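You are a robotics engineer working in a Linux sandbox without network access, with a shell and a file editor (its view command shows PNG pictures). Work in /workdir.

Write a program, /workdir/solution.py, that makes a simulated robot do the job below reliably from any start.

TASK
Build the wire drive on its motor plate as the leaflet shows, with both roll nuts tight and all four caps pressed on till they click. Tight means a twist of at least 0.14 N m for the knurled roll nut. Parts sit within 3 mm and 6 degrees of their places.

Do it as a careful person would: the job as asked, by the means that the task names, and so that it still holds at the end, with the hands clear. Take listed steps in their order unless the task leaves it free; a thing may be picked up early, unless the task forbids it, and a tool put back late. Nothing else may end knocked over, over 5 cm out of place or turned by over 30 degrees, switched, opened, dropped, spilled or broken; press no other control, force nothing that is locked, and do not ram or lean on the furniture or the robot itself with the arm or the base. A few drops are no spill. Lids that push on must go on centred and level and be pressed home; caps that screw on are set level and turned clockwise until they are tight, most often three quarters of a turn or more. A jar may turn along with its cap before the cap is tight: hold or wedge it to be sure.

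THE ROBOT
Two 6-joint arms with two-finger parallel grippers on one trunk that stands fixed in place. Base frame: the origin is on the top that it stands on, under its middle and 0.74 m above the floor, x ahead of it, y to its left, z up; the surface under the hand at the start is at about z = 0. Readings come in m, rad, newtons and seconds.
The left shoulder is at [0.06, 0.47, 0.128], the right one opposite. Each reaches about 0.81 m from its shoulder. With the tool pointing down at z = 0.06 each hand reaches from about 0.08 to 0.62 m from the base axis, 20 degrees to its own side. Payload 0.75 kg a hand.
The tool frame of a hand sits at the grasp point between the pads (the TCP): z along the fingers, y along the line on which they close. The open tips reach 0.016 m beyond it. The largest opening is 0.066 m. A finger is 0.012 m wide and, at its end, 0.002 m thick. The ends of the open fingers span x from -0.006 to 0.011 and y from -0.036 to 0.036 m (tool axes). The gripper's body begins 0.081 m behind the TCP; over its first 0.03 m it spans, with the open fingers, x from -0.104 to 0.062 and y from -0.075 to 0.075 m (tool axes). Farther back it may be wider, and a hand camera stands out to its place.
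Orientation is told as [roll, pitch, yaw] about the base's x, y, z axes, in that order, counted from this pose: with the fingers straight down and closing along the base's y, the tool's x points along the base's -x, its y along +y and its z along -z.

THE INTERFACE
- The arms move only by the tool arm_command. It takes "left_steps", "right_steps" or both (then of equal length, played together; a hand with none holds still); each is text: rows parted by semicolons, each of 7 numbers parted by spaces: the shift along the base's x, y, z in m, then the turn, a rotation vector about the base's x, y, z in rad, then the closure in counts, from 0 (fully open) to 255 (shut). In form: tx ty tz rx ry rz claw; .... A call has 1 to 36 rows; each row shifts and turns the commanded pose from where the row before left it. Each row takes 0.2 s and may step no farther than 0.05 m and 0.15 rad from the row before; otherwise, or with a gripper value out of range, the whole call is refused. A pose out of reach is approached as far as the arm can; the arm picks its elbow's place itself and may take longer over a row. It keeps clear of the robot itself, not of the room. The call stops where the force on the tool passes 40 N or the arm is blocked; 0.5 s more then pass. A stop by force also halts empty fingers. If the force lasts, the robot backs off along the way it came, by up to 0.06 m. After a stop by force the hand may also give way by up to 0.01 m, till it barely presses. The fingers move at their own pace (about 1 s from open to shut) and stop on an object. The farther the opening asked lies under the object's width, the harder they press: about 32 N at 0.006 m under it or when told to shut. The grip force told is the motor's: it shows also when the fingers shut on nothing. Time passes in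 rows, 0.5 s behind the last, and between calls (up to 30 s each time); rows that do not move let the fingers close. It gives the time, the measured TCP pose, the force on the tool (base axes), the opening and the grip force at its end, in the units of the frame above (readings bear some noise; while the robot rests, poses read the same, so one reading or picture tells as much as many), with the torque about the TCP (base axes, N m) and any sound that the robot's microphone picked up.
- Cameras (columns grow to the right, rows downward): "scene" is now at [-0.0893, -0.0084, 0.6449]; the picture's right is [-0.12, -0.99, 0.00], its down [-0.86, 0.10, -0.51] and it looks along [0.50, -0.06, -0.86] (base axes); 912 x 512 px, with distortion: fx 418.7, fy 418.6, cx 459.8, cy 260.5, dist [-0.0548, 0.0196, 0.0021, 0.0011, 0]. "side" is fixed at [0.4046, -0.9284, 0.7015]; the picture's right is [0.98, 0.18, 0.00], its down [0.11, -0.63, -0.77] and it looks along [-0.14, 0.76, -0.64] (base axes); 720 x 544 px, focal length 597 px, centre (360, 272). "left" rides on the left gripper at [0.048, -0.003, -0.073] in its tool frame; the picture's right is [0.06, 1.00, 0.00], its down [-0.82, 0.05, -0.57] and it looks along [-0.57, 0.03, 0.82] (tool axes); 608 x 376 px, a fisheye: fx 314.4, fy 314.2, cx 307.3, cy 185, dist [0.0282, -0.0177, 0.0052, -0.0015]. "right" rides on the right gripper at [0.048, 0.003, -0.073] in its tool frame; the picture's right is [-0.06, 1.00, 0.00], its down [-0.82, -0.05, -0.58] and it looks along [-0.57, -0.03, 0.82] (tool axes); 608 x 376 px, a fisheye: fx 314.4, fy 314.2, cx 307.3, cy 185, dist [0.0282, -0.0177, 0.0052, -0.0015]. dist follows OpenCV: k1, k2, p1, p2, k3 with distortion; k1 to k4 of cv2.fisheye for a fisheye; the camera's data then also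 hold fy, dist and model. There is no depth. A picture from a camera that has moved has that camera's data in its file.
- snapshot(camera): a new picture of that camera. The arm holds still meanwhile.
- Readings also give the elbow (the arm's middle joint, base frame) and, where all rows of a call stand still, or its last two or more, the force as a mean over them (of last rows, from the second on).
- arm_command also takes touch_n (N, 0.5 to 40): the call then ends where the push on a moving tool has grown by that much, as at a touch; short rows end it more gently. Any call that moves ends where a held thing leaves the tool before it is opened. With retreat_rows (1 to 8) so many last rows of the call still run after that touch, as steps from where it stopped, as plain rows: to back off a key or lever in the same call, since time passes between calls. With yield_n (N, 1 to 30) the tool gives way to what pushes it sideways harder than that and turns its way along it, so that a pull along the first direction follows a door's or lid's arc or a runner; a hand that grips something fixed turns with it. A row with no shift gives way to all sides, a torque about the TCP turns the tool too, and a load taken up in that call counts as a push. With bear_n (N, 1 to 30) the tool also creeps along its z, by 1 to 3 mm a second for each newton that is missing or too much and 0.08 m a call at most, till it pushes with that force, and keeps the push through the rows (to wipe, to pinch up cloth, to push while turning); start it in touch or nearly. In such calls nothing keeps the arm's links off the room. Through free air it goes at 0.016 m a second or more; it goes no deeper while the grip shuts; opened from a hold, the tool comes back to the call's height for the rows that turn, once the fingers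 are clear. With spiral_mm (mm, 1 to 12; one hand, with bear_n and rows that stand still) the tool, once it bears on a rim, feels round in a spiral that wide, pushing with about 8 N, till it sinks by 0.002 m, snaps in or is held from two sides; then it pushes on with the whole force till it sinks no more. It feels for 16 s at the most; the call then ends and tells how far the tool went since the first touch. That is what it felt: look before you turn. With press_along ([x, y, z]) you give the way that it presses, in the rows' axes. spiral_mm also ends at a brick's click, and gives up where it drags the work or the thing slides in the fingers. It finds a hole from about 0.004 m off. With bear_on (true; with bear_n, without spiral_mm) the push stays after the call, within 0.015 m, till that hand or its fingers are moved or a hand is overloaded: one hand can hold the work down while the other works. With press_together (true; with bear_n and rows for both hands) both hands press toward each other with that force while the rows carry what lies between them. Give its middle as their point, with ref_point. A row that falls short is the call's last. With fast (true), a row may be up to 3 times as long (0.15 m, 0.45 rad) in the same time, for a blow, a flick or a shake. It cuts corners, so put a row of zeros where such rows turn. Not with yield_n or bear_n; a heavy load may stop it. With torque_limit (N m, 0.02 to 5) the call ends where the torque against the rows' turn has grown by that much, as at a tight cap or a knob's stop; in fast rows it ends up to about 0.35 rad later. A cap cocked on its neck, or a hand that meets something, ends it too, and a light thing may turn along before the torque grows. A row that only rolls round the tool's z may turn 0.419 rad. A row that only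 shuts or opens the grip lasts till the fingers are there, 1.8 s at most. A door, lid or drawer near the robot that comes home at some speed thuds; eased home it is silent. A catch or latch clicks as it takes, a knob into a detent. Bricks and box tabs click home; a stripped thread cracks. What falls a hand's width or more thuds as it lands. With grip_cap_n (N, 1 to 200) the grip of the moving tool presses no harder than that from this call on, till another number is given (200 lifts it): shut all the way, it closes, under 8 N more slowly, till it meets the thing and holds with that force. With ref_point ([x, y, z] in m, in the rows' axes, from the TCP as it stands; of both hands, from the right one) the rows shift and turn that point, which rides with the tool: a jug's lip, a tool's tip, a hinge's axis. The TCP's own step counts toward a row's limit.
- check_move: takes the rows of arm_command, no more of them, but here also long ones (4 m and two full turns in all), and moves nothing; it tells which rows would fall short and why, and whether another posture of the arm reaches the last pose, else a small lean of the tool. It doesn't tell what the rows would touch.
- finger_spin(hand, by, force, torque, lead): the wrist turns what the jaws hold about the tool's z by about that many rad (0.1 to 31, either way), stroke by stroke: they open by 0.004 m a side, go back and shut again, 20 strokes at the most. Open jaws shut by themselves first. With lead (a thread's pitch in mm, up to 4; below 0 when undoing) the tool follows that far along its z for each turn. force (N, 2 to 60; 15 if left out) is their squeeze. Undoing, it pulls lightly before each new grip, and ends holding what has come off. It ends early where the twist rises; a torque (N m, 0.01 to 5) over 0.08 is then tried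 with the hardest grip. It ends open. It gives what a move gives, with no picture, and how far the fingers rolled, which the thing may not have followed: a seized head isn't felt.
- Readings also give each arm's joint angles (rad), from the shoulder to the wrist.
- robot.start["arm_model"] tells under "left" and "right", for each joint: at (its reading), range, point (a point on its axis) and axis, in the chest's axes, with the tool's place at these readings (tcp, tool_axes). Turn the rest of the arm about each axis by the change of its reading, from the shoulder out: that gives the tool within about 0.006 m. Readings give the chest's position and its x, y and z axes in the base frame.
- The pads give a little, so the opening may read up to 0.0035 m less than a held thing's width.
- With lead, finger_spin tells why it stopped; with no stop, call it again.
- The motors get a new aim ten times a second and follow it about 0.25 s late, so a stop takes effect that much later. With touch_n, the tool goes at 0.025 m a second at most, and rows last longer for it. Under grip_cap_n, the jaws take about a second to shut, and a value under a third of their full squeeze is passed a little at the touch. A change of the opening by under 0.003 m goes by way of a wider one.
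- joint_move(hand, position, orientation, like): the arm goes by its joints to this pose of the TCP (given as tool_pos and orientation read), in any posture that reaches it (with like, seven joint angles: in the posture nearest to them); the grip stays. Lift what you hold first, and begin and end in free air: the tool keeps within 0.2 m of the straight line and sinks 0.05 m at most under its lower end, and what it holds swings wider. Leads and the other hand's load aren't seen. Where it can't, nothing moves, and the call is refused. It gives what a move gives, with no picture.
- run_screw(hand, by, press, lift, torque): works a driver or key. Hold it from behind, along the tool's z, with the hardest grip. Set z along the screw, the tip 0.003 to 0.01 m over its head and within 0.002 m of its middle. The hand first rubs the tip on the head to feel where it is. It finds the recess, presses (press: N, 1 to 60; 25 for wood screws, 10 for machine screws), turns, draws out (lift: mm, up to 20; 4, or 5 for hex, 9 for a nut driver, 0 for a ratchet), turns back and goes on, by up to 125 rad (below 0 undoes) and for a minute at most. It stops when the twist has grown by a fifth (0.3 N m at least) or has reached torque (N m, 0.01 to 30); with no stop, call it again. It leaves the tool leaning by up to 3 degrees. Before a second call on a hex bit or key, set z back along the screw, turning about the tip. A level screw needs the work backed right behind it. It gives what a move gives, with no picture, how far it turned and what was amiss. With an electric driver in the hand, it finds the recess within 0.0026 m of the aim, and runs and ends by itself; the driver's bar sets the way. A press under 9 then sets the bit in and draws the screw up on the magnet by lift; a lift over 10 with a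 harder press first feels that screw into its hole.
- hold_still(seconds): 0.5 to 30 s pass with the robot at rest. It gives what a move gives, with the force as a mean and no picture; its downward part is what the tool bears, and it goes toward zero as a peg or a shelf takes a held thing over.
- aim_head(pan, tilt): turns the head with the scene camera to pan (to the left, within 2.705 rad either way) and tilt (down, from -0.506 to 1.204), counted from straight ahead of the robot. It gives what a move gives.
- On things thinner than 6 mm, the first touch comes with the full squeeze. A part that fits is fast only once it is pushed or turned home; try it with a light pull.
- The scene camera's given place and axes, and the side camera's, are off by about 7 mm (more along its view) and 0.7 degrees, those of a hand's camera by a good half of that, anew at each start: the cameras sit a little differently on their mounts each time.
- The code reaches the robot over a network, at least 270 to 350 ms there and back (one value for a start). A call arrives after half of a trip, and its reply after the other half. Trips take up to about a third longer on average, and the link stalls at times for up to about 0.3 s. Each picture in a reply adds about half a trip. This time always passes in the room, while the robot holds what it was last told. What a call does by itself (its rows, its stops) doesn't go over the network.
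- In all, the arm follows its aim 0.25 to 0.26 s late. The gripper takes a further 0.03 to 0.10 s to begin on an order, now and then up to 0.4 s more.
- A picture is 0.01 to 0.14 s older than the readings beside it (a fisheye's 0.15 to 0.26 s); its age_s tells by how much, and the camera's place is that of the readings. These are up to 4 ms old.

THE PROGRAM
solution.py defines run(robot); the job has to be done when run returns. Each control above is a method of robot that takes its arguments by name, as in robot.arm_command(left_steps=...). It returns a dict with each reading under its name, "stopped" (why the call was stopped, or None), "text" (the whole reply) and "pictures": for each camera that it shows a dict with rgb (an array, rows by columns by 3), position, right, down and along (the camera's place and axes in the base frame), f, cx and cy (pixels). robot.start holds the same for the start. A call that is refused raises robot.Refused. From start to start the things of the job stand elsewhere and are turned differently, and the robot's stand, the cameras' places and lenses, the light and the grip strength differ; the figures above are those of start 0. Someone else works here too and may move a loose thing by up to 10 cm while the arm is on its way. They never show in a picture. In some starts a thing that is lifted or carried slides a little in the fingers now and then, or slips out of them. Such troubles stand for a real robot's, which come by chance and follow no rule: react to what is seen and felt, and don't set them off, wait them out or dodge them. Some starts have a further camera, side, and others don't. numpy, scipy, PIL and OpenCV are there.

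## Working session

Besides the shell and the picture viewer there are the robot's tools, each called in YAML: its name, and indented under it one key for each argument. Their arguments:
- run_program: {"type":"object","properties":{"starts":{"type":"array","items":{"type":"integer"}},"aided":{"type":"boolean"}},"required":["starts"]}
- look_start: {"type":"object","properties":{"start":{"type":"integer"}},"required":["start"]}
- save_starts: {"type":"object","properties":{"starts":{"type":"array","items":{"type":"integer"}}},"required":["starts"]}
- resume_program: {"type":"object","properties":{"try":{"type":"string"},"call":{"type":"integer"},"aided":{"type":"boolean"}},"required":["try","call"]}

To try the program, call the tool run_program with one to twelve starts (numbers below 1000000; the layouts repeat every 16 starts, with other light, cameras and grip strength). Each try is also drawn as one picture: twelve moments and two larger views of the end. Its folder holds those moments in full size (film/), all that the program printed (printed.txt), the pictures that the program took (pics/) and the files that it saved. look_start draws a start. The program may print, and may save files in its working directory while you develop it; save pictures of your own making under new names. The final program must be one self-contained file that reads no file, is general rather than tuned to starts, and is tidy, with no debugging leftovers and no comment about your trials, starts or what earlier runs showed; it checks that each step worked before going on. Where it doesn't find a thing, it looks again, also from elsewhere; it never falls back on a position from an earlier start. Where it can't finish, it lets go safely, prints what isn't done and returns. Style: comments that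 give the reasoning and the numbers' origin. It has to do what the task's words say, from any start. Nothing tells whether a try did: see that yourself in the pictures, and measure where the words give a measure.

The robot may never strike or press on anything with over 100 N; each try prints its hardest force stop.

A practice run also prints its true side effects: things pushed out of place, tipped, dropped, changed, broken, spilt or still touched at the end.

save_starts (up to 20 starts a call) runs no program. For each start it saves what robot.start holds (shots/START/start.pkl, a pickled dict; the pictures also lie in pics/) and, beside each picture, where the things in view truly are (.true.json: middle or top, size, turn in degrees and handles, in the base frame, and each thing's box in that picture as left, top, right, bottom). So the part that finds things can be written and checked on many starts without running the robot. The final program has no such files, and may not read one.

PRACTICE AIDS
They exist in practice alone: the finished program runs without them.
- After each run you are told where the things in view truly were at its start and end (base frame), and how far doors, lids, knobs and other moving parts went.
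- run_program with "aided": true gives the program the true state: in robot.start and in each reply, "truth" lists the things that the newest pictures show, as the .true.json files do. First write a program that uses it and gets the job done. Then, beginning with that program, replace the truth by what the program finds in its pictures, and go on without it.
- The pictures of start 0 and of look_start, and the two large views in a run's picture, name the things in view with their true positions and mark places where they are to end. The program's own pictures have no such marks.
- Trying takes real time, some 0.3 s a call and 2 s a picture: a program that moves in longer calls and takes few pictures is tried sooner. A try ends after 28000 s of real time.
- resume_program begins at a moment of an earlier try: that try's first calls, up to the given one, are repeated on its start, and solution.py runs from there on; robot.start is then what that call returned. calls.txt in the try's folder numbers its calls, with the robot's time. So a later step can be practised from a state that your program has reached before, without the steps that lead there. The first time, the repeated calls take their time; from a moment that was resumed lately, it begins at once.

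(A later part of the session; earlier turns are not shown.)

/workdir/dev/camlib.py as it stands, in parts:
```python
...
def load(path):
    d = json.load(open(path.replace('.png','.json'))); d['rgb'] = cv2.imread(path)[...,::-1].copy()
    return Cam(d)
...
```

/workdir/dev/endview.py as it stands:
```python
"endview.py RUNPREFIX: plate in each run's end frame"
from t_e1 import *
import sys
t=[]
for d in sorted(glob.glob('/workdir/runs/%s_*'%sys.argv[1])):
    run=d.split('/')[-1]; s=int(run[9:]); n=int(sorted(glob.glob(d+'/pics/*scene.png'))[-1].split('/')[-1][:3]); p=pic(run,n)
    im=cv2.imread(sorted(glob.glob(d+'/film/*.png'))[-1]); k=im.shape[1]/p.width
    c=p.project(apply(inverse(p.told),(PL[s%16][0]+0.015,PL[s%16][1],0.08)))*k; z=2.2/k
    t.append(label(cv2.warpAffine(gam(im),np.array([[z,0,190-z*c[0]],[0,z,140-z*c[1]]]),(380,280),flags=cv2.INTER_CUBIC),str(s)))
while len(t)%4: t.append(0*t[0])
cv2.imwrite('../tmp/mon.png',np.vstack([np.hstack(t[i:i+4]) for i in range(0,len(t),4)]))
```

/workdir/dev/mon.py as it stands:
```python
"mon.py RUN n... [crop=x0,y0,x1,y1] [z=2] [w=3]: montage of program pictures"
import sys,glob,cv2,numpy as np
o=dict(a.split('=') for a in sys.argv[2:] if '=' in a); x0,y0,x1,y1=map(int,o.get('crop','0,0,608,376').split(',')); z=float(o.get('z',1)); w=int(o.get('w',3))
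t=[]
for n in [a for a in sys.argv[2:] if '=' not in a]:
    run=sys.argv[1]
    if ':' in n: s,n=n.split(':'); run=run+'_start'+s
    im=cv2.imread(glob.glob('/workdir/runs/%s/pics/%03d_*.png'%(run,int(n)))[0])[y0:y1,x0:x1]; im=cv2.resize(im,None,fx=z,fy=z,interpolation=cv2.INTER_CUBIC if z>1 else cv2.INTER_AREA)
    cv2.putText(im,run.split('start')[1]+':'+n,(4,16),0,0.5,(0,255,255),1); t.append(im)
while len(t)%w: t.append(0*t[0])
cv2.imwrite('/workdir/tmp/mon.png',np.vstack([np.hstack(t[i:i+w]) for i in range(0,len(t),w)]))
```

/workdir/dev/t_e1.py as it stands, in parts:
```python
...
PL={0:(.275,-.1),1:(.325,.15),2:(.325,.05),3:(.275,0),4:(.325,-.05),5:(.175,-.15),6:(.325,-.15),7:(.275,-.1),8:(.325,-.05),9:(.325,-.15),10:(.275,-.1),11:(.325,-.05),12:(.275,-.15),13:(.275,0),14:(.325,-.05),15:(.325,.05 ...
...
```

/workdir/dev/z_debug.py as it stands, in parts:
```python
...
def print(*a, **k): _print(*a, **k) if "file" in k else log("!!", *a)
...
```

View /workdir/tmp/mon.png

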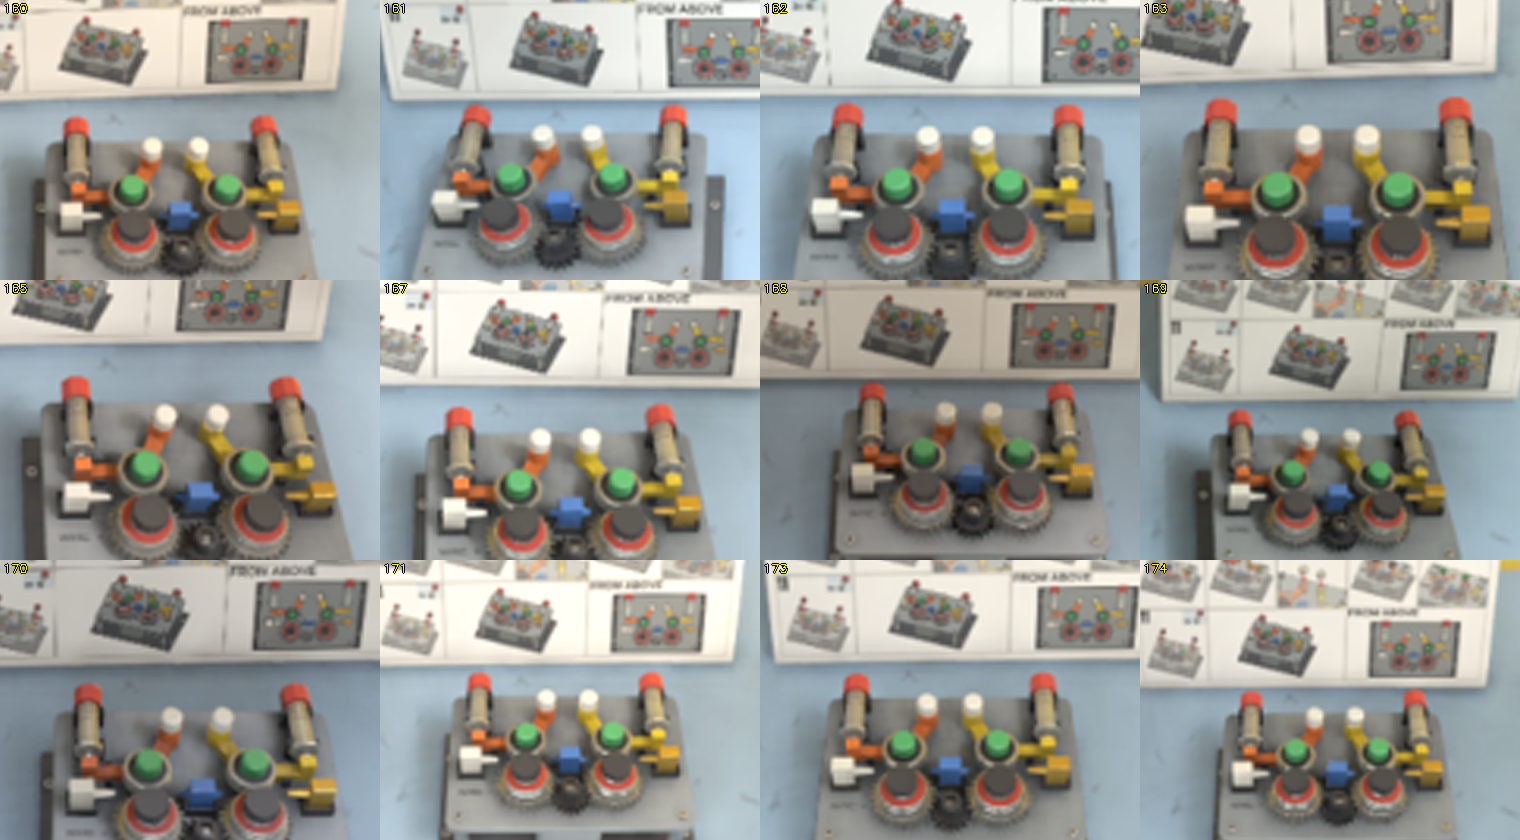

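```bash
cd /workdir/dev; cat > t_g8.py <<'E'
from t_e1 import *
import sys
run=sys.argv[1]; a,b=map(int,sys.argv[2:4]); xy=PL[int(run[9:])%16]
for f in sorted(glob.glob('/workdir/runs/%s/pics/*.json'%run),key=lambda s:int(s.split('/')[-1].split('_')[0])):
    n=int(f.split('/')[-1].split('_')[0]); j=json.load(open(f)); p=np.array(j['position'])
    if a<=n<=b and np.linalg.norm(p[:2]-xy)<0.2: print('%d%s(%.0f)'%(n,f.split('_')[-1][0],p[2]*1e3),end=' ')
print()
E
python3 t_g8.py 030_start174 180 420; python3 t_g8.py 030_start165 1200 1400
```

```text
181l(189) 184l(189) 199l(195) 206r(170) 212r(115) 217r(105) 222r(222) 226r(204) 229r(207) 245r(203) 266l(219) 271l(206) 286l(203) 307r(206) 311r(190) 315r(190) 318r(191) 321r(190) 327r(190) 340r(201) 363l(204) 367l(188) 370l(191) 373l(188) 376l(192) 391l(208) 392l(207) 395l(234) 400r(259) 403r(260) 406r(264) 410r(258) 413r(258) 416r(246) 419r(259) 
1203r(202) 1206r(202) 1216r(215) 1236l(197) 1240l(178) 1243l(176) 1252l(192) 1264l(192) 1285r(207) 1289r(189) 1292r(189) 1295r(190) 1308r(213) 1329l(207) 1333l(190) 1336l(191) 1356l(244) 1364r(253) 1367r(254) 1370r(253) 1373r(256) 1376r(255) 1379r(255) 1382r(253) 1385r(254) 1388r(254) 1391r(252) 1394r(251) 1397r(252) 
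```

```bash
cd /workdir/dev; python3 mon.py 030 174:363 174:367 174:376 174:391 174:392 174:395 165:1333 165:1336 165:1356 165:1364 165:1373 165:1388 z=0.8 w=3 && echo ok; sed -n 374,396p ../runs/030_start174/calls.txt | tr '\n' ';'; python3 t_g8.py 030_start174 420 520
```

```text
ok
374 724.0 s joint_move;375 724.4 s snapshot;376 726.4 s arm_command;377 727.8 s joint_move;378 728.2 s snapshot;379 732.2 s arm_command;380 733.4 s joint_move;381 733.9 s snapshot;382 736.2 s arm_command;383 737.5 s joint_move;384 738.0 s snapshot;385 740.0 s arm_command;386 741.1 s joint_move;387 741.6 s snapshot;388 775.0 s arm_command;389 776.2 s joint_move;390 776.6 s snapshot;391 778.3 s check_move;392 779.6 s arm_command;393 780.8 s joint_move;394 782.0 s arm_command;395 783.1 s joint_move;396 783.5 s snapshot;422r(259) 425r(250) 428r(260) 431r(260) 434r(268) 438r(248) 444r(194) 448r(183) 453r(126) 466r(157) 473r(102) 477r(91) 482r(207) 486r(187) 489r(191) 495r(190) 498r(190) 511r(202) 
```

View /workdir/tmp/mon.png

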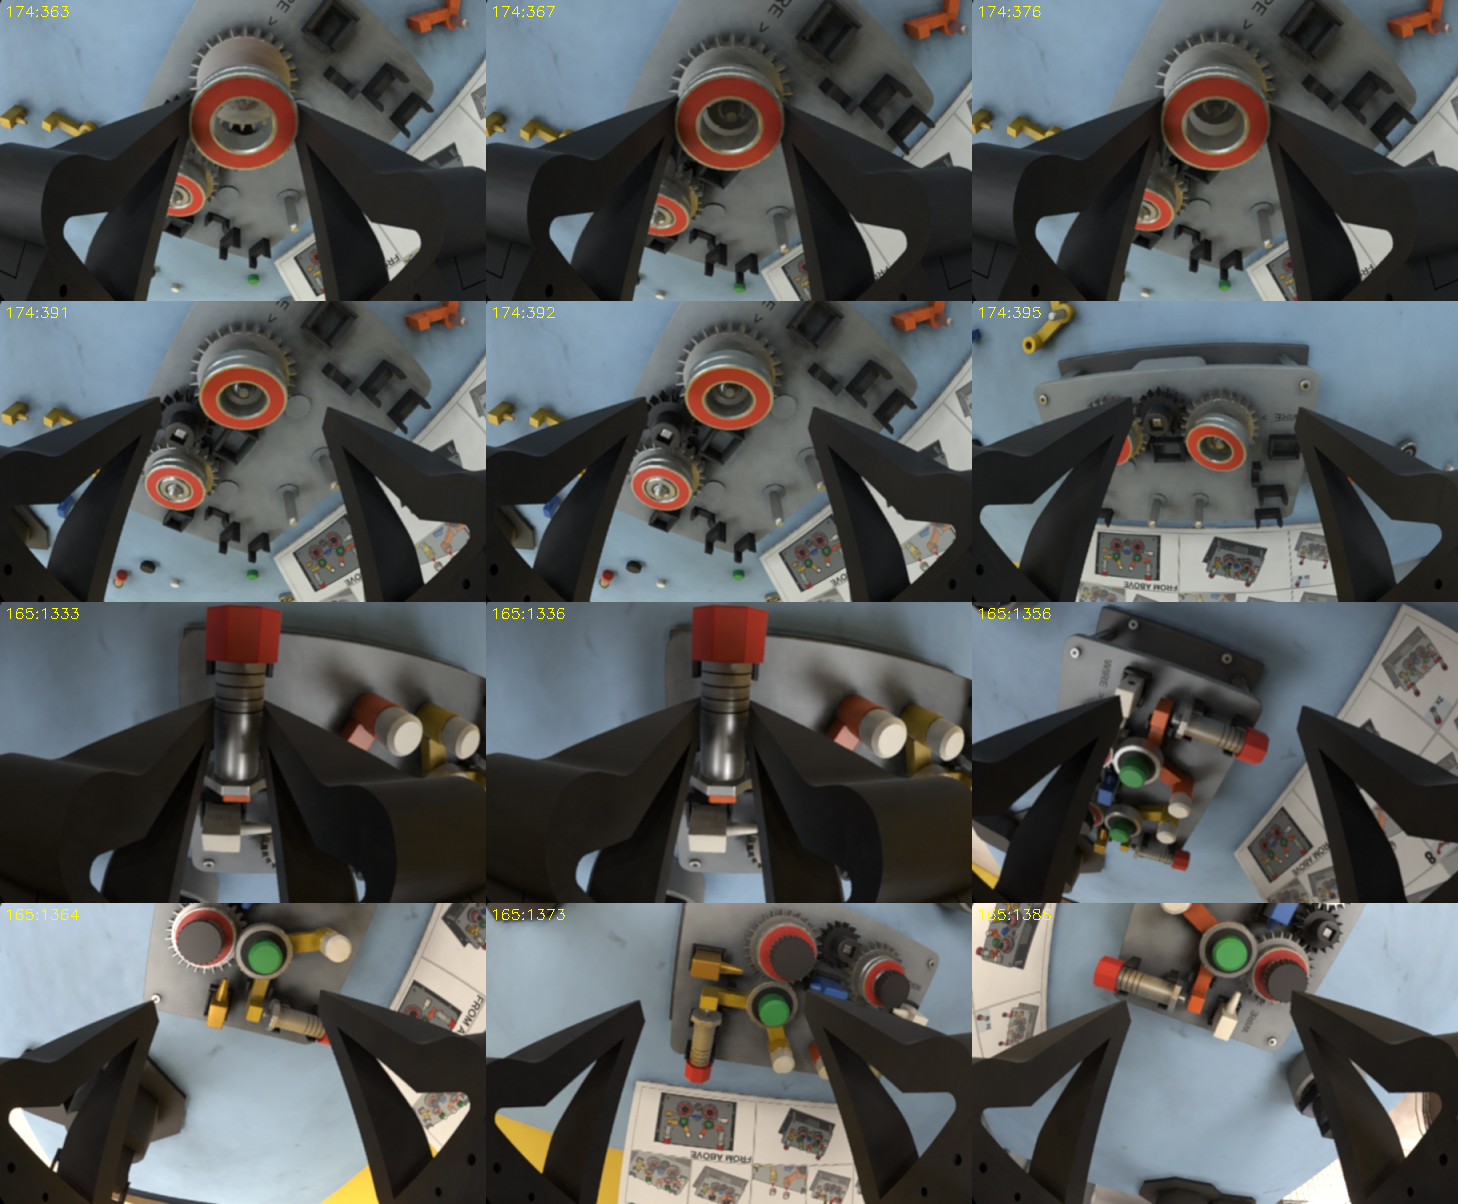

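run_program:
  starts: [164,166,172,175,177,180,181,182,183,188,189,191]

```text
start 164: the program ran to its end; ended at 1803 s after 1193 calls; force stops 0; side effects: none; picture: runs/031_start164/film.png
truly, at the start (base frame, m): motor pinion middle [0.272, 0.421, 0.012], turned -21.0 degrees; inlet guide middle [0.203, 0.369, 0.015], turned -160.0 degrees; middle guide middle [0.383, -0.401, 0.015], turned -158.0 degrees; outlet guide middle [0.286, -0.516, 0.015], turned 173.0 degrees; drive gear middle [0.345, 0.216, 0.011], turned -131.0 degrees; grooved feed roll middle [0.131, 0.239, 0.006], turned 2.0 degrees; pressure arm middle [0.512, 0.246, 0.015], turned 6.0 degrees; smooth pressure roll middle [0.087, 0.054, 0.006], turned 72.0 degrees; spring tensioner middle [0.556, 0.338, 0.011], turned 164.0 degrees; drive gear middle [0.463, -0.012, 0.011], turned 153.0 degrees; grooved feed roll middle [0.189, -0.108, 0.006], turned 11.0 degrees; pressure arm middle [0.185, -0.361, 0.015], turned 111.0 degrees; smooth pressure roll middle [0.457, -0.219, 0.006], turned -19.0 degrees; spring tensioner middle [0.236, -0.235, 0.011], turned 44.0 degrees; knurled roll nut middle [0.453, 0.094, 0.008], turned -33.0 degrees; pivot cap middle [0.338, 0.312, 0.007], turned 171.0 degrees
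truly, at the end (base frame, m): motor pinion middle [0.291, -0.05, 0.084], turned -90.0 degrees; inlet guide middle [0.325, 0.031, 0.085], turned -90.0 degrees; middle guide middle [0.325, -0.05, 0.085], turned -90.0 degrees; outlet guide middle [0.325, -0.132, 0.085], turned 90.0 degrees; drive gear middle [0.305, -0.01, 0.083], turned -170.0 degrees; grooved feed roll middle [0.305, -0.011, 0.088], turned 3.0 degrees; pressure arm middle [0.365, 0.001, 0.087], turned -90.0 degrees; smooth pressure roll middle [0.345, -0.01, 0.088], turned 26.0 degrees; spring tensioner middle [0.39, 0.033, 0.087], turned -90.0 degrees; drive gear middle [0.305, -0.09, 0.083], turned -53.0 degrees; grooved feed roll middle [0.306, -0.09, 0.088], turned -14.0 degrees; pressure arm middle [0.365, -0.101, 0.087], turned -90.0 degrees; smooth pressure roll middle [0.345, -0.09, 0.088], turned -122.0 degrees; spring tensioner middle [0.39, -0.135, 0.087], turned -90.0 degrees; knurled roll nut middle [0.305, -0.01, 0.102], turned 140.0 degrees; pivot cap middle [0.385, -0.03, 0.101], turned 157.0 degrees
The roll nut has borne a twist of 0.34 N m.
The roll nut has borne a twist of 0.35 N m.
Setback: the right arm would come too near the robot's body
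Setback: the right arm would come too near the robot's body
Setback: the right arm would come too near the robot's body
The wire drive is built, and 4 caps were heard to click home.

start 166: the program ran to its end; ended at 2413 s after 1550 calls; force stops 0; side effects: none; picture: runs/031_start166/film.png
truly, at the start (base frame, m): motor pinion middle [0.381, 0.213, 0.012], turned 53.0 degrees; inlet guide middle [0.579, 0.295, 0.015], turned -165.0 degrees; middle guide middle [0.524, -0.428, 0.015], turned -29.0 degrees; outlet guide middle [0.21, -0.526, 0.015], turned -23.0 degrees; drive gear middle [0.399, 0.102, 0.011], turned -78.0 degrees; grooved feed roll middle [0.201, -0.008, 0.006], turned 109.0 degrees; pressure arm middle [0.078, 0.121, 0.015], turned 25.0 degrees; smooth pressure roll middle [0.275, 0.257, 0.006], turned -11.0 degrees; spring tensioner middle [0.463, 0.186, 0.011], turned 165.0 degrees; drive gear middle [0.184, -0.175, 0.011], turned 1.0 degrees; grooved feed roll middle [0.307, -0.51, 0.006], turned -136.0 degrees; pressure arm middle [0.323, -0.353, 0.015], turned 149.0 degrees; smooth pressure roll middle [0.446, -0.215, 0.006], turned -61.0 degrees; spring tensioner middle [0.427, -0.492, 0.011], turned 102.0 degrees; knurled roll nut middle [0.234, 0.161, 0.008], turned 91.0 degrees; pivot cap middle [0.471, -0.092, 0.007], turned -31.0 degrees
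truly, at the end (base frame, m): motor pinion middle [0.291, -0.15, 0.084], turned 91.0 degrees; inlet guide middle [0.325, -0.068, 0.085], turned -90.0 degrees; middle guide middle [0.325, -0.15, 0.085], turned -90.0 degrees; outlet guide middle [0.325, -0.232, 0.085], turned 90.0 degrees; drive gear middle [0.305, -0.11, 0.083], turned -128.0 degrees; grooved feed roll middle [0.305, -0.111, 0.088], turned 58.0 degrees; pressure arm middle [0.365, -0.099, 0.087], turned -91.0 degrees; smooth pressure roll middle [0.345, -0.11, 0.088], turned -106.0 degrees; spring tensioner middle [0.391, -0.066, 0.087], turned 89.0 degrees; drive gear middle [0.305, -0.19, 0.083], turned -24.0 degrees; grooved feed roll middle [0.305, -0.19, 0.088], turned -59.0 degrees; pressure arm middle [0.365, -0.201, 0.087], turned -90.0 degrees; smooth pressure roll middle [0.344, -0.19, 0.088], turned -56.0 degrees; spring tensioner middle [0.391, -0.235, 0.087], turned -90.0 degrees; knurled roll nut middle [0.305, -0.11, 0.102], turned 179.0 degrees; pivot cap middle [0.385, -0.13, 0.101], turned -138.0 degrees
Setback: the motor pinion lies otherwise than it seemed
Setback: the feed roll has tipped in the fingers
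The roll nut has borne a twist of 0.36 N m.
The roll nut has borne a twist of 0.36 N m.
Setback: the right arm stopped: stopped in row 2 (right hand): the held thing left the tool; the commanded pose is now the measured one
Setback: the right arm stopped: stopped in row 2 (right hand): the held thing left the tool; the commanded pose is now the measured one
The wire drive is built, and 4 caps were heard to click home.

start 172: the program ran to its end; ended at 2102 s after 1322 calls; force stops 0; side effects: none; picture: runs/031_start172/film.png
truly, at the start (base frame, m): motor pinion middle [0.358, 0.392, 0.012], turned 29.0 degrees; inlet guide middle [0.176, 0.349, 0.015], turned 164.0 degrees; middle guide middle [0.292, -0.44, 0.015], turned -167.0 degrees; outlet guide middle [0.38, -0.534, 0.015], turned 114.0 degrees; drive gear middle [0.146, -0.027, 0.011], turned -85.0 degrees; grooved feed roll middle [0.259, 0.045, 0.006], turned 177.0 degrees; pressure arm middle [0.436, 0.127, 0.015], turned 81.0 degrees; smooth pressure roll middle [0.406, -0.012, 0.006], turned 157.0 degrees; spring tensioner middle [0.31, 0.202, 0.011], turned -171.0 degrees; drive gear middle [0.297, -0.368, 0.011], turned -174.0 degrees; grooved feed roll middle [0.528, -0.521, 0.006], turned 23.0 degrees; pressure arm middle [0.39, -0.347, 0.015], turned -85.0 degrees; smooth pressure roll middle [0.38, -0.474, 0.006], turned 47.0 degrees; spring tensioner middle [0.223, -0.498, 0.011], turned -120.0 degrees; knurled roll nut middle [0.365, 0.129, 0.008], turned 154.0 degrees; pivot cap middle [0.382, 0.052, 0.007], turned -159.0 degrees
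truly, at the end (base frame, m): motor pinion middle [0.241, -0.15, 0.084], turned 0.0 degrees; inlet guide middle [0.275, -0.068, 0.085], turned -90.0 degrees; middle guide middle [0.275, -0.15, 0.085], turned -90.0 degrees; outlet guide middle [0.275, -0.232, 0.085], turned 90.0 degrees; drive gear middle [0.255, -0.11, 0.083], turned -87.0 degrees; grooved feed roll middle [0.255, -0.109, 0.088], turned 87.0 degrees; pressure arm middle [0.314, -0.1, 0.087], turned -90.0 degrees; smooth pressure roll middle [0.294, -0.11, 0.088], turned -25.0 degrees; spring tensioner middle [0.34, -0.067, 0.087], turned -90.0 degrees; drive gear middle [0.255, -0.19, 0.083], turned -134.0 degrees; grooved feed roll middle [0.255, -0.19, 0.088], turned 84.0 degrees; pressure arm middle [0.315, -0.201, 0.087], turned -90.0 degrees; smooth pressure roll middle [0.295, -0.19, 0.088], turned 32.0 degrees; spring tensioner middle [0.341, -0.234, 0.087], turned -90.0 degrees; knurled roll nut middle [0.255, -0.11, 0.102], turned -126.0 degrees; pivot cap middle [0.335, -0.13, 0.101], turned -162.0 degrees
Setback: the roll nut lies otherwise than it seemed
Setback: the roll nut lies otherwise than it seemed
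The roll nut has borne a twist of 0.37 N m.
The roll nut has borne a twist of 0.36 N m.
The wire drive is built, and 4 caps were heard to click home.

start 175: the program ran to its end; ended at 1942 s after 1207 calls; force stops 0; side effects: none; picture: runs/031_start175/film.png
truly, at the start (base frame, m): motor pinion middle [0.413, 0.401, 0.012], turned 167.0 degrees; inlet guide middle [0.562, 0.317, 0.015], turned -31.0 degrees; middle guide middle [0.497, -0.25, 0.015], turned -2.0 degrees; outlet guide middle [0.517, -0.334, 0.015], turned -15.0 degrees; drive gear middle [0.279, 0.445, 0.011], turned 119.0 degrees; grooved feed roll middle [0.553, 0.473, 0.006], turned 158.0 degrees; pressure arm middle [0.314, 0.236, 0.015], turned -37.0 degrees; smooth pressure roll middle [0.311, 0.322, 0.006], turned -94.0 degrees; spring tensioner middle [0.448, 0.503, 0.011], turned 129.0 degrees; drive gear middle [0.23, -0.242, 0.011], turned -16.0 degrees; grooved feed roll middle [0.111, -0.068, 0.006], turned -122.0 degrees; pressure arm middle [0.399, -0.388, 0.015], turned 157.0 degrees; smooth pressure roll middle [0.108, -0.3, 0.006], turned -177.0 degrees; spring tensioner middle [0.323, -0.168, 0.011], turned 133.0 degrees; knurled roll nut middle [0.431, 0.234, 0.008], turned -151.0 degrees; pivot cap middle [0.225, 0.343, 0.007], turned 154.0 degrees
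truly, at the end (base frame, m): motor pinion middle [0.291, 0.05, 0.084], turned 90.0 degrees; inlet guide middle [0.325, 0.132, 0.085], turned -90.0 degrees; middle guide middle [0.325, 0.05, 0.085], turned 90.0 degrees; outlet guide middle [0.325, -0.032, 0.085], turned 90.0 degrees; drive gear middle [0.305, 0.09, 0.083], turned 65.0 degrees; grooved feed roll middle [0.305, 0.09, 0.088], turned 96.0 degrees; pressure arm middle [0.364, 0.1, 0.087], turned -89.0 degrees; smooth pressure roll middle [0.344, 0.089, 0.088], turned -49.0 degrees; spring tensioner middle [0.391, 0.134, 0.087], turned 90.0 degrees; drive gear middle [0.305, 0.01, 0.083], turned 4.0 degrees; grooved feed roll middle [0.306, 0.01, 0.088], turned -105.0 degrees; pressure arm middle [0.365, -0.001, 0.087], turned -90.0 degrees; smooth pressure roll middle [0.344, 0.01, 0.088], turned -86.0 degrees; spring tensioner middle [0.39, -0.034, 0.087], turned -90.0 degrees; knurled roll nut middle [0.305, 0.09, 0.102], turned -25.0 degrees; pivot cap middle [0.385, 0.07, 0.101], turned 160.0 degrees
The roll nut has borne a twist of 0.37 N m.
The roll nut has borne a twist of 0.44 N m.
Setback: the left arm stopped: stopped in row 9 (left hand): the held thing left the tool; the commanded pose is now the measured one
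The wire drive is built, and 4 caps were heard to click home.

start 177: the program ran to its end; ended at 2147 s after 1373 calls; force stops 0; side effects: none; picture: runs/031_start177/film.png
truly, at the start (base frame, m): motor pinion middle [0.467, 0.242, 0.012], turned -180.0 degrees; inlet guide middle [0.619, 0.55, 0.015], turned -148.0 degrees; middle guide middle [0.217, -0.033, 0.015], turned 5.0 degrees; outlet guide middle [0.142, -0.087, 0.015], turned 29.0 degrees; drive gear middle [0.162, 0.586, 0.011], turned 32.0 degrees; grooved feed roll middle [0.29, 0.493, 0.006], turned 59.0 degrees; pressure arm middle [0.431, 0.38, 0.015], turned 118.0 degrees; smooth pressure roll middle [0.455, 0.466, 0.006], turned -178.0 degrees; spring tensioner middle [0.329, 0.381, 0.011], turned -102.0 degrees; drive gear middle [0.373, -0.328, 0.011], turned -97.0 degrees; grooved feed roll middle [0.099, -0.181, 0.006], turned -5.0 degrees; pressure arm middle [0.456, -0.071, 0.015], turned -63.0 degrees; smooth pressure roll middle [0.473, -0.244, 0.006], turned -35.0 degrees; spring tensioner middle [0.282, -0.03, 0.011], turned -126.0 degrees; knurled roll nut middle [0.576, 0.443, 0.008], turned -34.0 degrees; pivot cap middle [0.288, 0.321, 0.007], turned 173.0 degrees
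truly, at the end (base frame, m): motor pinion middle [0.291, 0.15, 0.084], turned -93.0 degrees; inlet guide middle [0.325, 0.232, 0.085], turned -90.0 degrees; middle guide middle [0.325, 0.15, 0.085], turned -90.0 degrees; outlet guide middle [0.325, 0.068, 0.085], turned 90.0 degrees; drive gear middle [0.305, 0.19, 0.083], turned -17.0 degrees; grooved feed roll middle [0.305, 0.189, 0.088], turned -1.0 degrees; pressure arm middle [0.364, 0.2, 0.087], turned -90.0 degrees; smooth pressure roll middle [0.344, 0.19, 0.088], turned -163.0 degrees; spring tensioner middle [0.391, 0.234, 0.087], turned -90.0 degrees; drive gear middle [0.305, 0.11, 0.083], turned -23.0 degrees; grooved feed roll middle [0.305, 0.11, 0.088], turned 42.0 degrees; pressure arm middle [0.365, 0.099, 0.087], turned -90.0 degrees; smooth pressure roll middle [0.345, 0.11, 0.088], turned 85.0 degrees; spring tensioner middle [0.391, 0.066, 0.087], turned -90.0 degrees; knurled roll nut middle [0.305, 0.19, 0.102], turned -61.0 degrees; pivot cap middle [0.385, 0.17, 0.101], turned 71.0 degrees
Setback: the feed roll is stuck 6 mm over its seat
Setback: the feed roll has tipped in the fingers
The roll nut has borne a twist of 0.40 N m.
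The roll nut has borne a twist of 0.37 N m.
The wire drive is built, and 4 caps were heard to click home.

start 180: the program ran to its end; ended at 1875 s after 1215 calls; force stops 0; side effects: none; picture: runs/031_start180/film.png
truly, at the start (base frame, m): motor pinion middle [0.272, 0.421, 0.012], turned -21.0 degrees; inlet guide middle [0.203, 0.369, 0.015], turned -160.0 degrees; middle guide middle [0.383, -0.401, 0.015], turned -158.0 degrees; outlet guide middle [0.286, -0.516, 0.015], turned 173.0 degrees; drive gear middle [0.345, 0.216, 0.011], turned -131.0 degrees; grooved feed roll middle [0.131, 0.239, 0.006], turned 2.0 degrees; pressure arm middle [0.512, 0.246, 0.015], turned 6.0 degrees; smooth pressure roll middle [0.087, 0.054, 0.006], turned 72.0 degrees; spring tensioner middle [0.556, 0.338, 0.011], turned 164.0 degrees; drive gear middle [0.463, -0.012, 0.011], turned 153.0 degrees; grooved feed roll middle [0.189, -0.108, 0.006], turned 11.0 degrees; pressure arm middle [0.185, -0.361, 0.015], turned 111.0 degrees; smooth pressure roll middle [0.457, -0.219, 0.006], turned -19.0 degrees; spring tensioner middle [0.236, -0.235, 0.011], turned 44.0 degrees; knurled roll nut middle [0.453, 0.094, 0.008], turned -33.0 degrees; pivot cap middle [0.338, 0.312, 0.007], turned 171.0 degrees
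truly, at the end (base frame, m): motor pinion middle [0.291, -0.05, 0.084], turned -91.0 degrees; inlet guide middle [0.325, 0.031, 0.085], turned -90.0 degrees; middle guide middle [0.325, -0.05, 0.085], turned -90.0 degrees; outlet guide middle [0.325, -0.132, 0.085], turned 90.0 degrees; drive gear middle [0.305, -0.01, 0.083], turned -170.0 degrees; grooved feed roll middle [0.305, -0.01, 0.088], turned 17.0 degrees; pressure arm middle [0.365, 0.0, 0.087], turned -90.0 degrees; smooth pressure roll middle [0.345, -0.01, 0.088], turned 26.0 degrees; spring tensioner middle [0.39, 0.034, 0.087], turned -90.0 degrees; drive gear middle [0.305, -0.09, 0.083], turned 117.0 degrees; grooved feed roll middle [0.305, -0.089, 0.088], turned -18.0 degrees; pressure arm middle [0.365, -0.101, 0.087], turned -90.0 degrees; smooth pressure roll middle [0.344, -0.09, 0.088], turned -125.0 degrees; spring tensioner middle [0.39, -0.135, 0.087], turned -90.0 degrees; knurled roll nut middle [0.305, -0.01, 0.102], turned 141.0 degrees; pivot cap middle [0.385, -0.03, 0.101], turned 153.0 degrees
Setback: the drive gear lies otherwise than it seemed
The roll nut has borne a twist of 0.36 N m.
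The roll nut has borne a twist of 0.33 N m.
Setback: the orange pressure arm is not where it seemed to be
Setback: the right arm would come too near the robot's body
Setback: the right arm would come too near the robot's body
The wire drive is built, and 4 caps were heard to click home.

start 181: the program ran to its end; ended at 1912 s after 1223 calls; force stops 0; side effects: none; picture: runs/031_start181/film.png
truly, at the start (base frame, m): motor pinion middle [0.364, 0.237, 0.012], turned 153.0 degrees; inlet guide middle [0.142, 0.192, 0.015], turned 76.0 degrees; middle guide middle [0.283, -0.455, 0.015], turned 89.0 degrees; outlet guide middle [-0.021, -0.306, 0.015], turned -48.0 degrees; drive gear middle [0.076, 0.118, 0.011], turned 173.0 degrees; grooved feed roll middle [0.215, 0.099, 0.006], turned 131.0 degrees; pressure arm middle [0.32, -0.105, 0.015], turned -93.0 degrees; smooth pressure roll middle [0.392, 0.164, 0.006], turned 137.0 degrees; spring tensioner middle [0.291, 0.327, 0.011], turned 152.0 degrees; drive gear middle [0.208, -0.392, 0.011], turned -157.0 degrees; grooved feed roll middle [-0.05, -0.202, 0.006], turned -40.0 degrees; pressure arm middle [0.319, -0.25, 0.015], turned 86.0 degrees; smooth pressure roll middle [0.435, -0.423, 0.006], turned -157.0 degrees; spring tensioner middle [0.181, -0.632, 0.011], turned -13.0 degrees; knurled roll nut middle [0.33, 0.08, 0.008], turned -11.0 degrees; pivot cap middle [0.189, 0.231, 0.007], turned -39.0 degrees
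truly, at the end (base frame, m): motor pinion middle [0.141, -0.15, 0.084], turned 90.0 degrees; inlet guide middle [0.175, -0.068, 0.085], turned -91.0 degrees; middle guide middle [0.175, -0.15, 0.085], turned 89.0 degrees; outlet guide middle [0.175, -0.232, 0.085], turned 90.0 degrees; drive gear middle [0.155, -0.11, 0.083], turned 149.0 degrees; grooved feed roll middle [0.155, -0.109, 0.088], turned 145.0 degrees; pressure arm middle [0.214, -0.1, 0.087], turned -89.0 degrees; smooth pressure roll middle [0.194, -0.111, 0.088], turned 91.0 degrees; spring tensioner middle [0.24, -0.067, 0.087], turned -90.0 degrees; drive gear middle [0.155, -0.19, 0.083], turned -106.0 degrees; grooved feed roll middle [0.155, -0.189, 0.088], turned -83.0 degrees; pressure arm middle [0.214, -0.2, 0.087], turned -90.0 degrees; smooth pressure roll middle [0.194, -0.19, 0.088], turned -172.0 degrees; spring tensioner middle [0.24, -0.235, 0.087], turned -90.0 degrees; knurled roll nut middle [0.155, -0.11, 0.102], turned 139.0 degrees; pivot cap middle [0.235, -0.13, 0.101], turned -48.0 degrees
The roll nut has borne a twist of 0.35 N m.
The roll nut has borne a twist of 0.39 N m.
The wire drive is built, and 4 caps were heard to click home.

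start 182: the program ran to its end; ended at 2163 s after 1357 calls; force stops 0; side effects: none; picture: runs/031_start182/film.png
truly, at the start (base frame, m): motor pinion middle [0.381, 0.213, 0.012], turned 53.0 degrees; inlet guide middle [0.579, 0.295, 0.015], turned -165.0 degrees; middle guide middle [0.524, -0.428, 0.015], turned -29.0 degrees; outlet guide middle [0.21, -0.526, 0.015], turned -23.0 degrees; drive gear middle [0.399, 0.102, 0.011], turned -78.0 degrees; grooved feed roll middle [0.201, -0.008, 0.006], turned 109.0 degrees; pressure arm middle [0.078, 0.121, 0.015], turned 25.0 degrees; smooth pressure roll middle [0.275, 0.257, 0.006], turned -11.0 degrees; spring tensioner middle [0.463, 0.186, 0.011], turned 165.0 degrees; drive gear middle [0.184, -0.175, 0.011], turned 1.0 degrees; grooved feed roll middle [0.307, -0.51, 0.006], turned -136.0 degrees; pressure arm middle [0.323, -0.353, 0.015], turned 149.0 degrees; smooth pressure roll middle [0.447, -0.215, 0.006], turned -61.0 degrees; spring tensioner middle [0.427, -0.491, 0.011], turned 102.0 degrees; knurled roll nut middle [0.234, 0.161, 0.008], turned 91.0 degrees; pivot cap middle [0.471, -0.091, 0.007], turned -31.0 degrees
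truly, at the end (base frame, m): motor pinion middle [0.291, -0.15, 0.084], turned 0.0 degrees; inlet guide middle [0.325, -0.068, 0.085], turned -90.0 degrees; middle guide middle [0.325, -0.15, 0.085], turned 90.0 degrees; outlet guide middle [0.325, -0.232, 0.085], turned 90.0 degrees; drive gear middle [0.305, -0.11, 0.083], turned -127.0 degrees; grooved feed roll middle [0.305, -0.11, 0.088], turned 112.0 degrees; pressure arm middle [0.365, -0.099, 0.087], turned -90.0 degrees; smooth pressure roll middle [0.345, -0.11, 0.088], turned -96.0 degrees; spring tensioner middle [0.391, -0.066, 0.087], turned -90.0 degrees; drive gear middle [0.305, -0.19, 0.083], turned -24.0 degrees; grooved feed roll middle [0.306, -0.189, 0.088], turned -67.0 degrees; pressure arm middle [0.365, -0.2, 0.087], turned -90.0 degrees; smooth pressure roll middle [0.344, -0.19, 0.088], turned -61.0 degrees; spring tensioner middle [0.391, -0.234, 0.087], turned -90.0 degrees; knurled roll nut middle [0.305, -0.11, 0.102], turned 147.0 degrees; pivot cap middle [0.385, -0.13, 0.101], turned -140.0 degrees
The roll nut has borne a twist of 0.38 N m.
The roll nut has borne a twist of 0.46 N m.
The wire drive is built, and 4 caps were heard to click home.

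start 183: the program ran to its end; ended at 1959 s after 1241 calls; force stops 0; side effects: none; picture: runs/031_start183/film.png
truly, at the start (base frame, m): motor pinion middle [0.424, 0.003, 0.012], turned -142.0 degrees; inlet guide middle [0.077, 0.227, 0.015], turned -156.0 degrees; middle guide middle [0.31, -0.481, 0.015], turned -132.0 degrees; outlet guide middle [0.52, -0.488, 0.015], turned -43.0 degrees; drive gear middle [0.242, 0.105, 0.011], turned 60.0 degrees; grooved feed roll middle [0.233, 0.324, 0.006], turned -163.0 degrees; pressure arm middle [0.433, 0.162, 0.015], turned -146.0 degrees; smooth pressure roll middle [0.358, 0.27, 0.006], turned 108.0 degrees; spring tensioner middle [0.402, 0.407, 0.011], turned 29.0 degrees; drive gear middle [0.143, -0.171, 0.011], turned -169.0 degrees; grooved feed roll middle [0.416, -0.096, 0.006], turned 130.0 degrees; pressure arm middle [0.221, -0.526, 0.015], turned 53.0 degrees; smooth pressure roll middle [0.257, -0.369, 0.006], turned -169.0 degrees; spring tensioner middle [0.344, -0.375, 0.011], turned 77.0 degrees; knurled roll nut middle [0.466, 0.275, 0.008], turned -143.0 degrees; pivot cap middle [0.2, 0.224, 0.007], turned 85.0 degrees
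truly, at the end (base frame, m): motor pinion middle [0.241, -0.1, 0.084], turned -1.0 degrees; inlet guide middle [0.275, -0.018, 0.085], turned -91.0 degrees; middle guide middle [0.275, -0.1, 0.085], turned -90.0 degrees; outlet guide middle [0.275, -0.182, 0.085], turned 90.0 degrees; drive gear middle [0.255, -0.06, 0.083], turned 67.0 degrees; grooved feed roll middle [0.255, -0.061, 0.088], turned -179.0 degrees; pressure arm middle [0.314, -0.05, 0.087], turned -89.0 degrees; smooth pressure roll middle [0.294, -0.061, 0.088], turned -58.0 degrees; spring tensioner middle [0.341, -0.016, 0.087], turned -90.0 degrees; drive gear middle [0.255, -0.14, 0.083], turned 169.0 degrees; grooved feed roll middle [0.256, -0.14, 0.088], turned -170.0 degrees; pressure arm middle [0.314, -0.15, 0.087], turned -91.0 degrees; smooth pressure roll middle [0.294, -0.139, 0.088], turned 144.0 degrees; spring tensioner middle [0.339, -0.185, 0.087], turned -90.0 degrees; knurled roll nut middle [0.255, -0.06, 0.102], turned -122.0 degrees; pivot cap middle [0.335, -0.08, 0.101], turned 86.0 degrees
The roll nut has borne a twist of 0.34 N m.
The roll nut has borne a twist of 0.36 N m.
The wire drive is built, and 4 caps were heard to click home.

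start 188: the program ran to its end; ended at 2069 s after 1288 calls; force stops 0; side effects: none; picture: runs/031_start188/film.png
truly, at the start (base frame, m): motor pinion middle [0.358, 0.392, 0.012], turned 29.0 degrees; inlet guide middle [0.176, 0.349, 0.015], turned 164.0 degrees; middle guide middle [0.292, -0.44, 0.015], turned -167.0 degrees; outlet guide middle [0.38, -0.534, 0.015], turned 114.0 degrees; drive gear middle [0.146, -0.027, 0.011], turned -85.0 degrees; grooved feed roll middle [0.259, 0.045, 0.006], turned 177.0 degrees; pressure arm middle [0.436, 0.127, 0.015], turned 81.0 degrees; smooth pressure roll middle [0.406, -0.012, 0.006], turned 157.0 degrees; spring tensioner middle [0.31, 0.202, 0.011], turned -171.0 degrees; drive gear middle [0.297, -0.368, 0.011], turned -174.0 degrees; grooved feed roll middle [0.528, -0.521, 0.006], turned 23.0 degrees; pressure arm middle [0.39, -0.347, 0.015], turned -85.0 degrees; smooth pressure roll middle [0.38, -0.474, 0.006], turned 47.0 degrees; spring tensioner middle [0.223, -0.498, 0.011], turned -120.0 degrees; knurled roll nut middle [0.365, 0.129, 0.008], turned 154.0 degrees; pivot cap middle [0.382, 0.052, 0.007], turned -159.0 degrees
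truly, at the end (base frame, m): motor pinion middle [0.241, -0.15, 0.084], turned 0.0 degrees; inlet guide middle [0.275, -0.068, 0.085], turned -90.0 degrees; middle guide middle [0.275, -0.15, 0.085], turned -90.0 degrees; outlet guide middle [0.275, -0.232, 0.085], turned 90.0 degrees; drive gear middle [0.255, -0.11, 0.083], turned -101.0 degrees; grooved feed roll middle [0.255, -0.11, 0.088], turned 83.0 degrees; pressure arm middle [0.315, -0.099, 0.087], turned -90.0 degrees; smooth pressure roll middle [0.294, -0.11, 0.088], turned -24.0 degrees; spring tensioner middle [0.341, -0.067, 0.087], turned -90.0 degrees; drive gear middle [0.255, -0.19, 0.083], turned -135.0 degrees; grooved feed roll middle [0.255, -0.19, 0.088], turned 84.0 degrees; pressure arm middle [0.314, -0.201, 0.087], turned -90.0 degrees; smooth pressure roll middle [0.295, -0.19, 0.088], turned 31.0 degrees; spring tensioner middle [0.34, -0.234, 0.087], turned -90.0 degrees; knurled roll nut middle [0.255, -0.11, 0.102], turned -124.0 degrees; pivot cap middle [0.335, -0.13, 0.101], turned -158.0 degrees
The roll nut has borne a twist of 0.35 N m.
The roll nut has borne a twist of 0.38 N m.
The wire drive is built, and 4 caps were heard to click home.

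start 189: the program ran to its end; ended at 2095 s after 1278 calls; force stops 0; side effects: none; picture: runs/031_start189/film.png
truly, at the start (base frame, m): motor pinion middle [0.294, 0.311, 0.012], turned 101.0 degrees; inlet guide middle [0.291, 0.355, 0.015], turned -176.0 degrees; middle guide middle [0.374, -0.134, 0.015], turned 118.0 degrees; outlet guide middle [0.587, -0.395, 0.015], turned 29.0 degrees; drive gear middle [0.189, 0.195, 0.011], turned 38.0 degrees; grooved feed roll middle [0.416, 0.297, 0.006], turned 19.0 degrees; pressure arm middle [0.578, 0.32, 0.015], turned -175.0 degrees; smooth pressure roll middle [0.419, 0.214, 0.006], turned -77.0 degrees; spring tensioner middle [0.329, 0.417, 0.011], turned -4.0 degrees; drive gear middle [0.111, -0.202, 0.011], turned 7.0 degrees; grooved feed roll middle [0.201, -0.187, 0.006], turned 154.0 degrees; pressure arm middle [0.408, -0.311, 0.015], turned -77.0 degrees; smooth pressure roll middle [0.219, -0.414, 0.006], turned -89.0 degrees; spring tensioner middle [0.355, -0.481, 0.011], turned -111.0 degrees; knurled roll nut middle [0.17, 0.352, 0.008], turned 36.0 degrees; pivot cap middle [0.386, 0.372, 0.007], turned -54.0 degrees
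truly, at the end (base frame, m): motor pinion middle [0.241, 0.0, 0.084], turned 90.0 degrees; inlet guide middle [0.275, 0.082, 0.085], turned -90.0 degrees; middle guide middle [0.275, 0.0, 0.085], turned 89.0 degrees; outlet guide middle [0.275, -0.082, 0.085], turned 90.0 degrees; drive gear middle [0.255, 0.04, 0.083], turned 38.0 degrees; grooved feed roll middle [0.255, 0.039, 0.088], turned -25.0 degrees; pressure arm middle [0.314, 0.05, 0.087], turned -90.0 degrees; smooth pressure roll middle [0.294, 0.039, 0.088], turned -90.0 degrees; spring tensioner middle [0.34, 0.084, 0.087], turned -90.0 degrees; drive gear middle [0.255, -0.04, 0.083], turned -10.0 degrees; grooved feed roll middle [0.255, -0.04, 0.088], turned 154.0 degrees; pressure arm middle [0.315, -0.05, 0.087], turned -90.0 degrees; smooth pressure roll middle [0.294, -0.04, 0.088], turned -121.0 degrees; spring tensioner middle [0.34, -0.085, 0.087], turned -90.0 degrees; knurled roll nut middle [0.255, 0.04, 0.102], turned 119.0 degrees; pivot cap middle [0.335, 0.02, 0.101], turned -98.0 degrees
The roll nut has borne a twist of 0.45 N m.
The roll nut has borne a twist of 0.43 N m.
The wire drive is built, and 4 caps were heard to click home.

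start 191: the program ran to its end; ended at 1838 s after 1172 calls; force stops 0; side effects: none; picture: runs/031_start191/film.png
truly, at the start (base frame, m): motor pinion middle [0.413, 0.401, 0.012], turned 167.0 degrees; inlet guide middle [0.562, 0.317, 0.015], turned -31.0 degrees; middle guide middle [0.497, -0.25, 0.015], turned -2.0 degrees; outlet guide middle [0.517, -0.334, 0.015], turned -15.0 degrees; drive gear middle [0.279, 0.445, 0.011], turned 119.0 degrees; grooved feed roll middle [0.553, 0.473, 0.006], turned 158.0 degrees; pressure arm middle [0.314, 0.236, 0.015], turned -37.0 degrees; smooth pressure roll middle [0.311, 0.322, 0.006], turned -94.0 degrees; spring tensioner middle [0.448, 0.503, 0.011], turned 129.0 degrees; drive gear middle [0.23, -0.242, 0.011], turned -16.0 degrees; grooved feed roll middle [0.111, -0.068, 0.006], turned -122.0 degrees; pressure arm middle [0.399, -0.388, 0.015], turned 157.0 degrees; smooth pressure roll middle [0.108, -0.3, 0.006], turned -177.0 degrees; spring tensioner middle [0.323, -0.168, 0.011], turned 133.0 degrees; knurled roll nut middle [0.431, 0.234, 0.008], turned -151.0 degrees; pivot cap middle [0.225, 0.343, 0.007], turned 154.0 degrees
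truly, at the end (base frame, m): motor pinion middle [0.291, 0.05, 0.084], turned 90.0 degrees; inlet guide middle [0.325, 0.132, 0.085], turned -90.0 degrees; middle guide middle [0.325, 0.05, 0.085], turned 90.0 degrees; outlet guide middle [0.325, -0.032, 0.085], turned 90.0 degrees; drive gear middle [0.305, 0.09, 0.083], turned 65.0 degrees; grooved feed roll middle [0.305, 0.089, 0.088], turned 98.0 degrees; pressure arm middle [0.364, 0.1, 0.087], turned -90.0 degrees; smooth pressure roll middle [0.344, 0.09, 0.088], turned -50.0 degrees; spring tensioner middle [0.39, 0.134, 0.087], turned -90.0 degrees; drive gear middle [0.305, 0.01, 0.083], turned 4.0 degrees; grooved feed roll middle [0.305, 0.01, 0.088], turned -109.0 degrees; pressure arm middle [0.364, 0.0, 0.087], turned -90.0 degrees; smooth pressure roll middle [0.344, 0.01, 0.088], turned -89.0 degrees; spring tensioner middle [0.39, -0.034, 0.087], turned -90.0 degrees; knurled roll nut middle [0.305, 0.09, 0.102], turned -36.0 degrees; pivot cap middle [0.385, 0.07, 0.101], turned 156.0 degrees
The roll nut has borne a twist of 0.36 N m.
The roll nut has borne a twist of 0.34 N m.
The wire drive is built, and 4 caps were heard to click home.
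```

```bash
cd /workdir/dev; L(){ ls ../runs/031_start$1/pics/*.png | sed 's/.*\///; s/_.*//' | sort -n | tail -$2 | head -1; }; python3 endview.py 031 && cp ../tmp/mon.png ../tmp/end31.png; python3 mon.py 031 166:$(L 166 1) 175:$(L 175 1) 182:$(L 182 1) 191:$(L 191 1) 166:$(L 166 2) 175:$(L 175 2) 182:$(L 182 2) 191:$(L 191 2) crop=190,0,410,250 z=1.8 w=4 && echo ok
```

```text
ok
```

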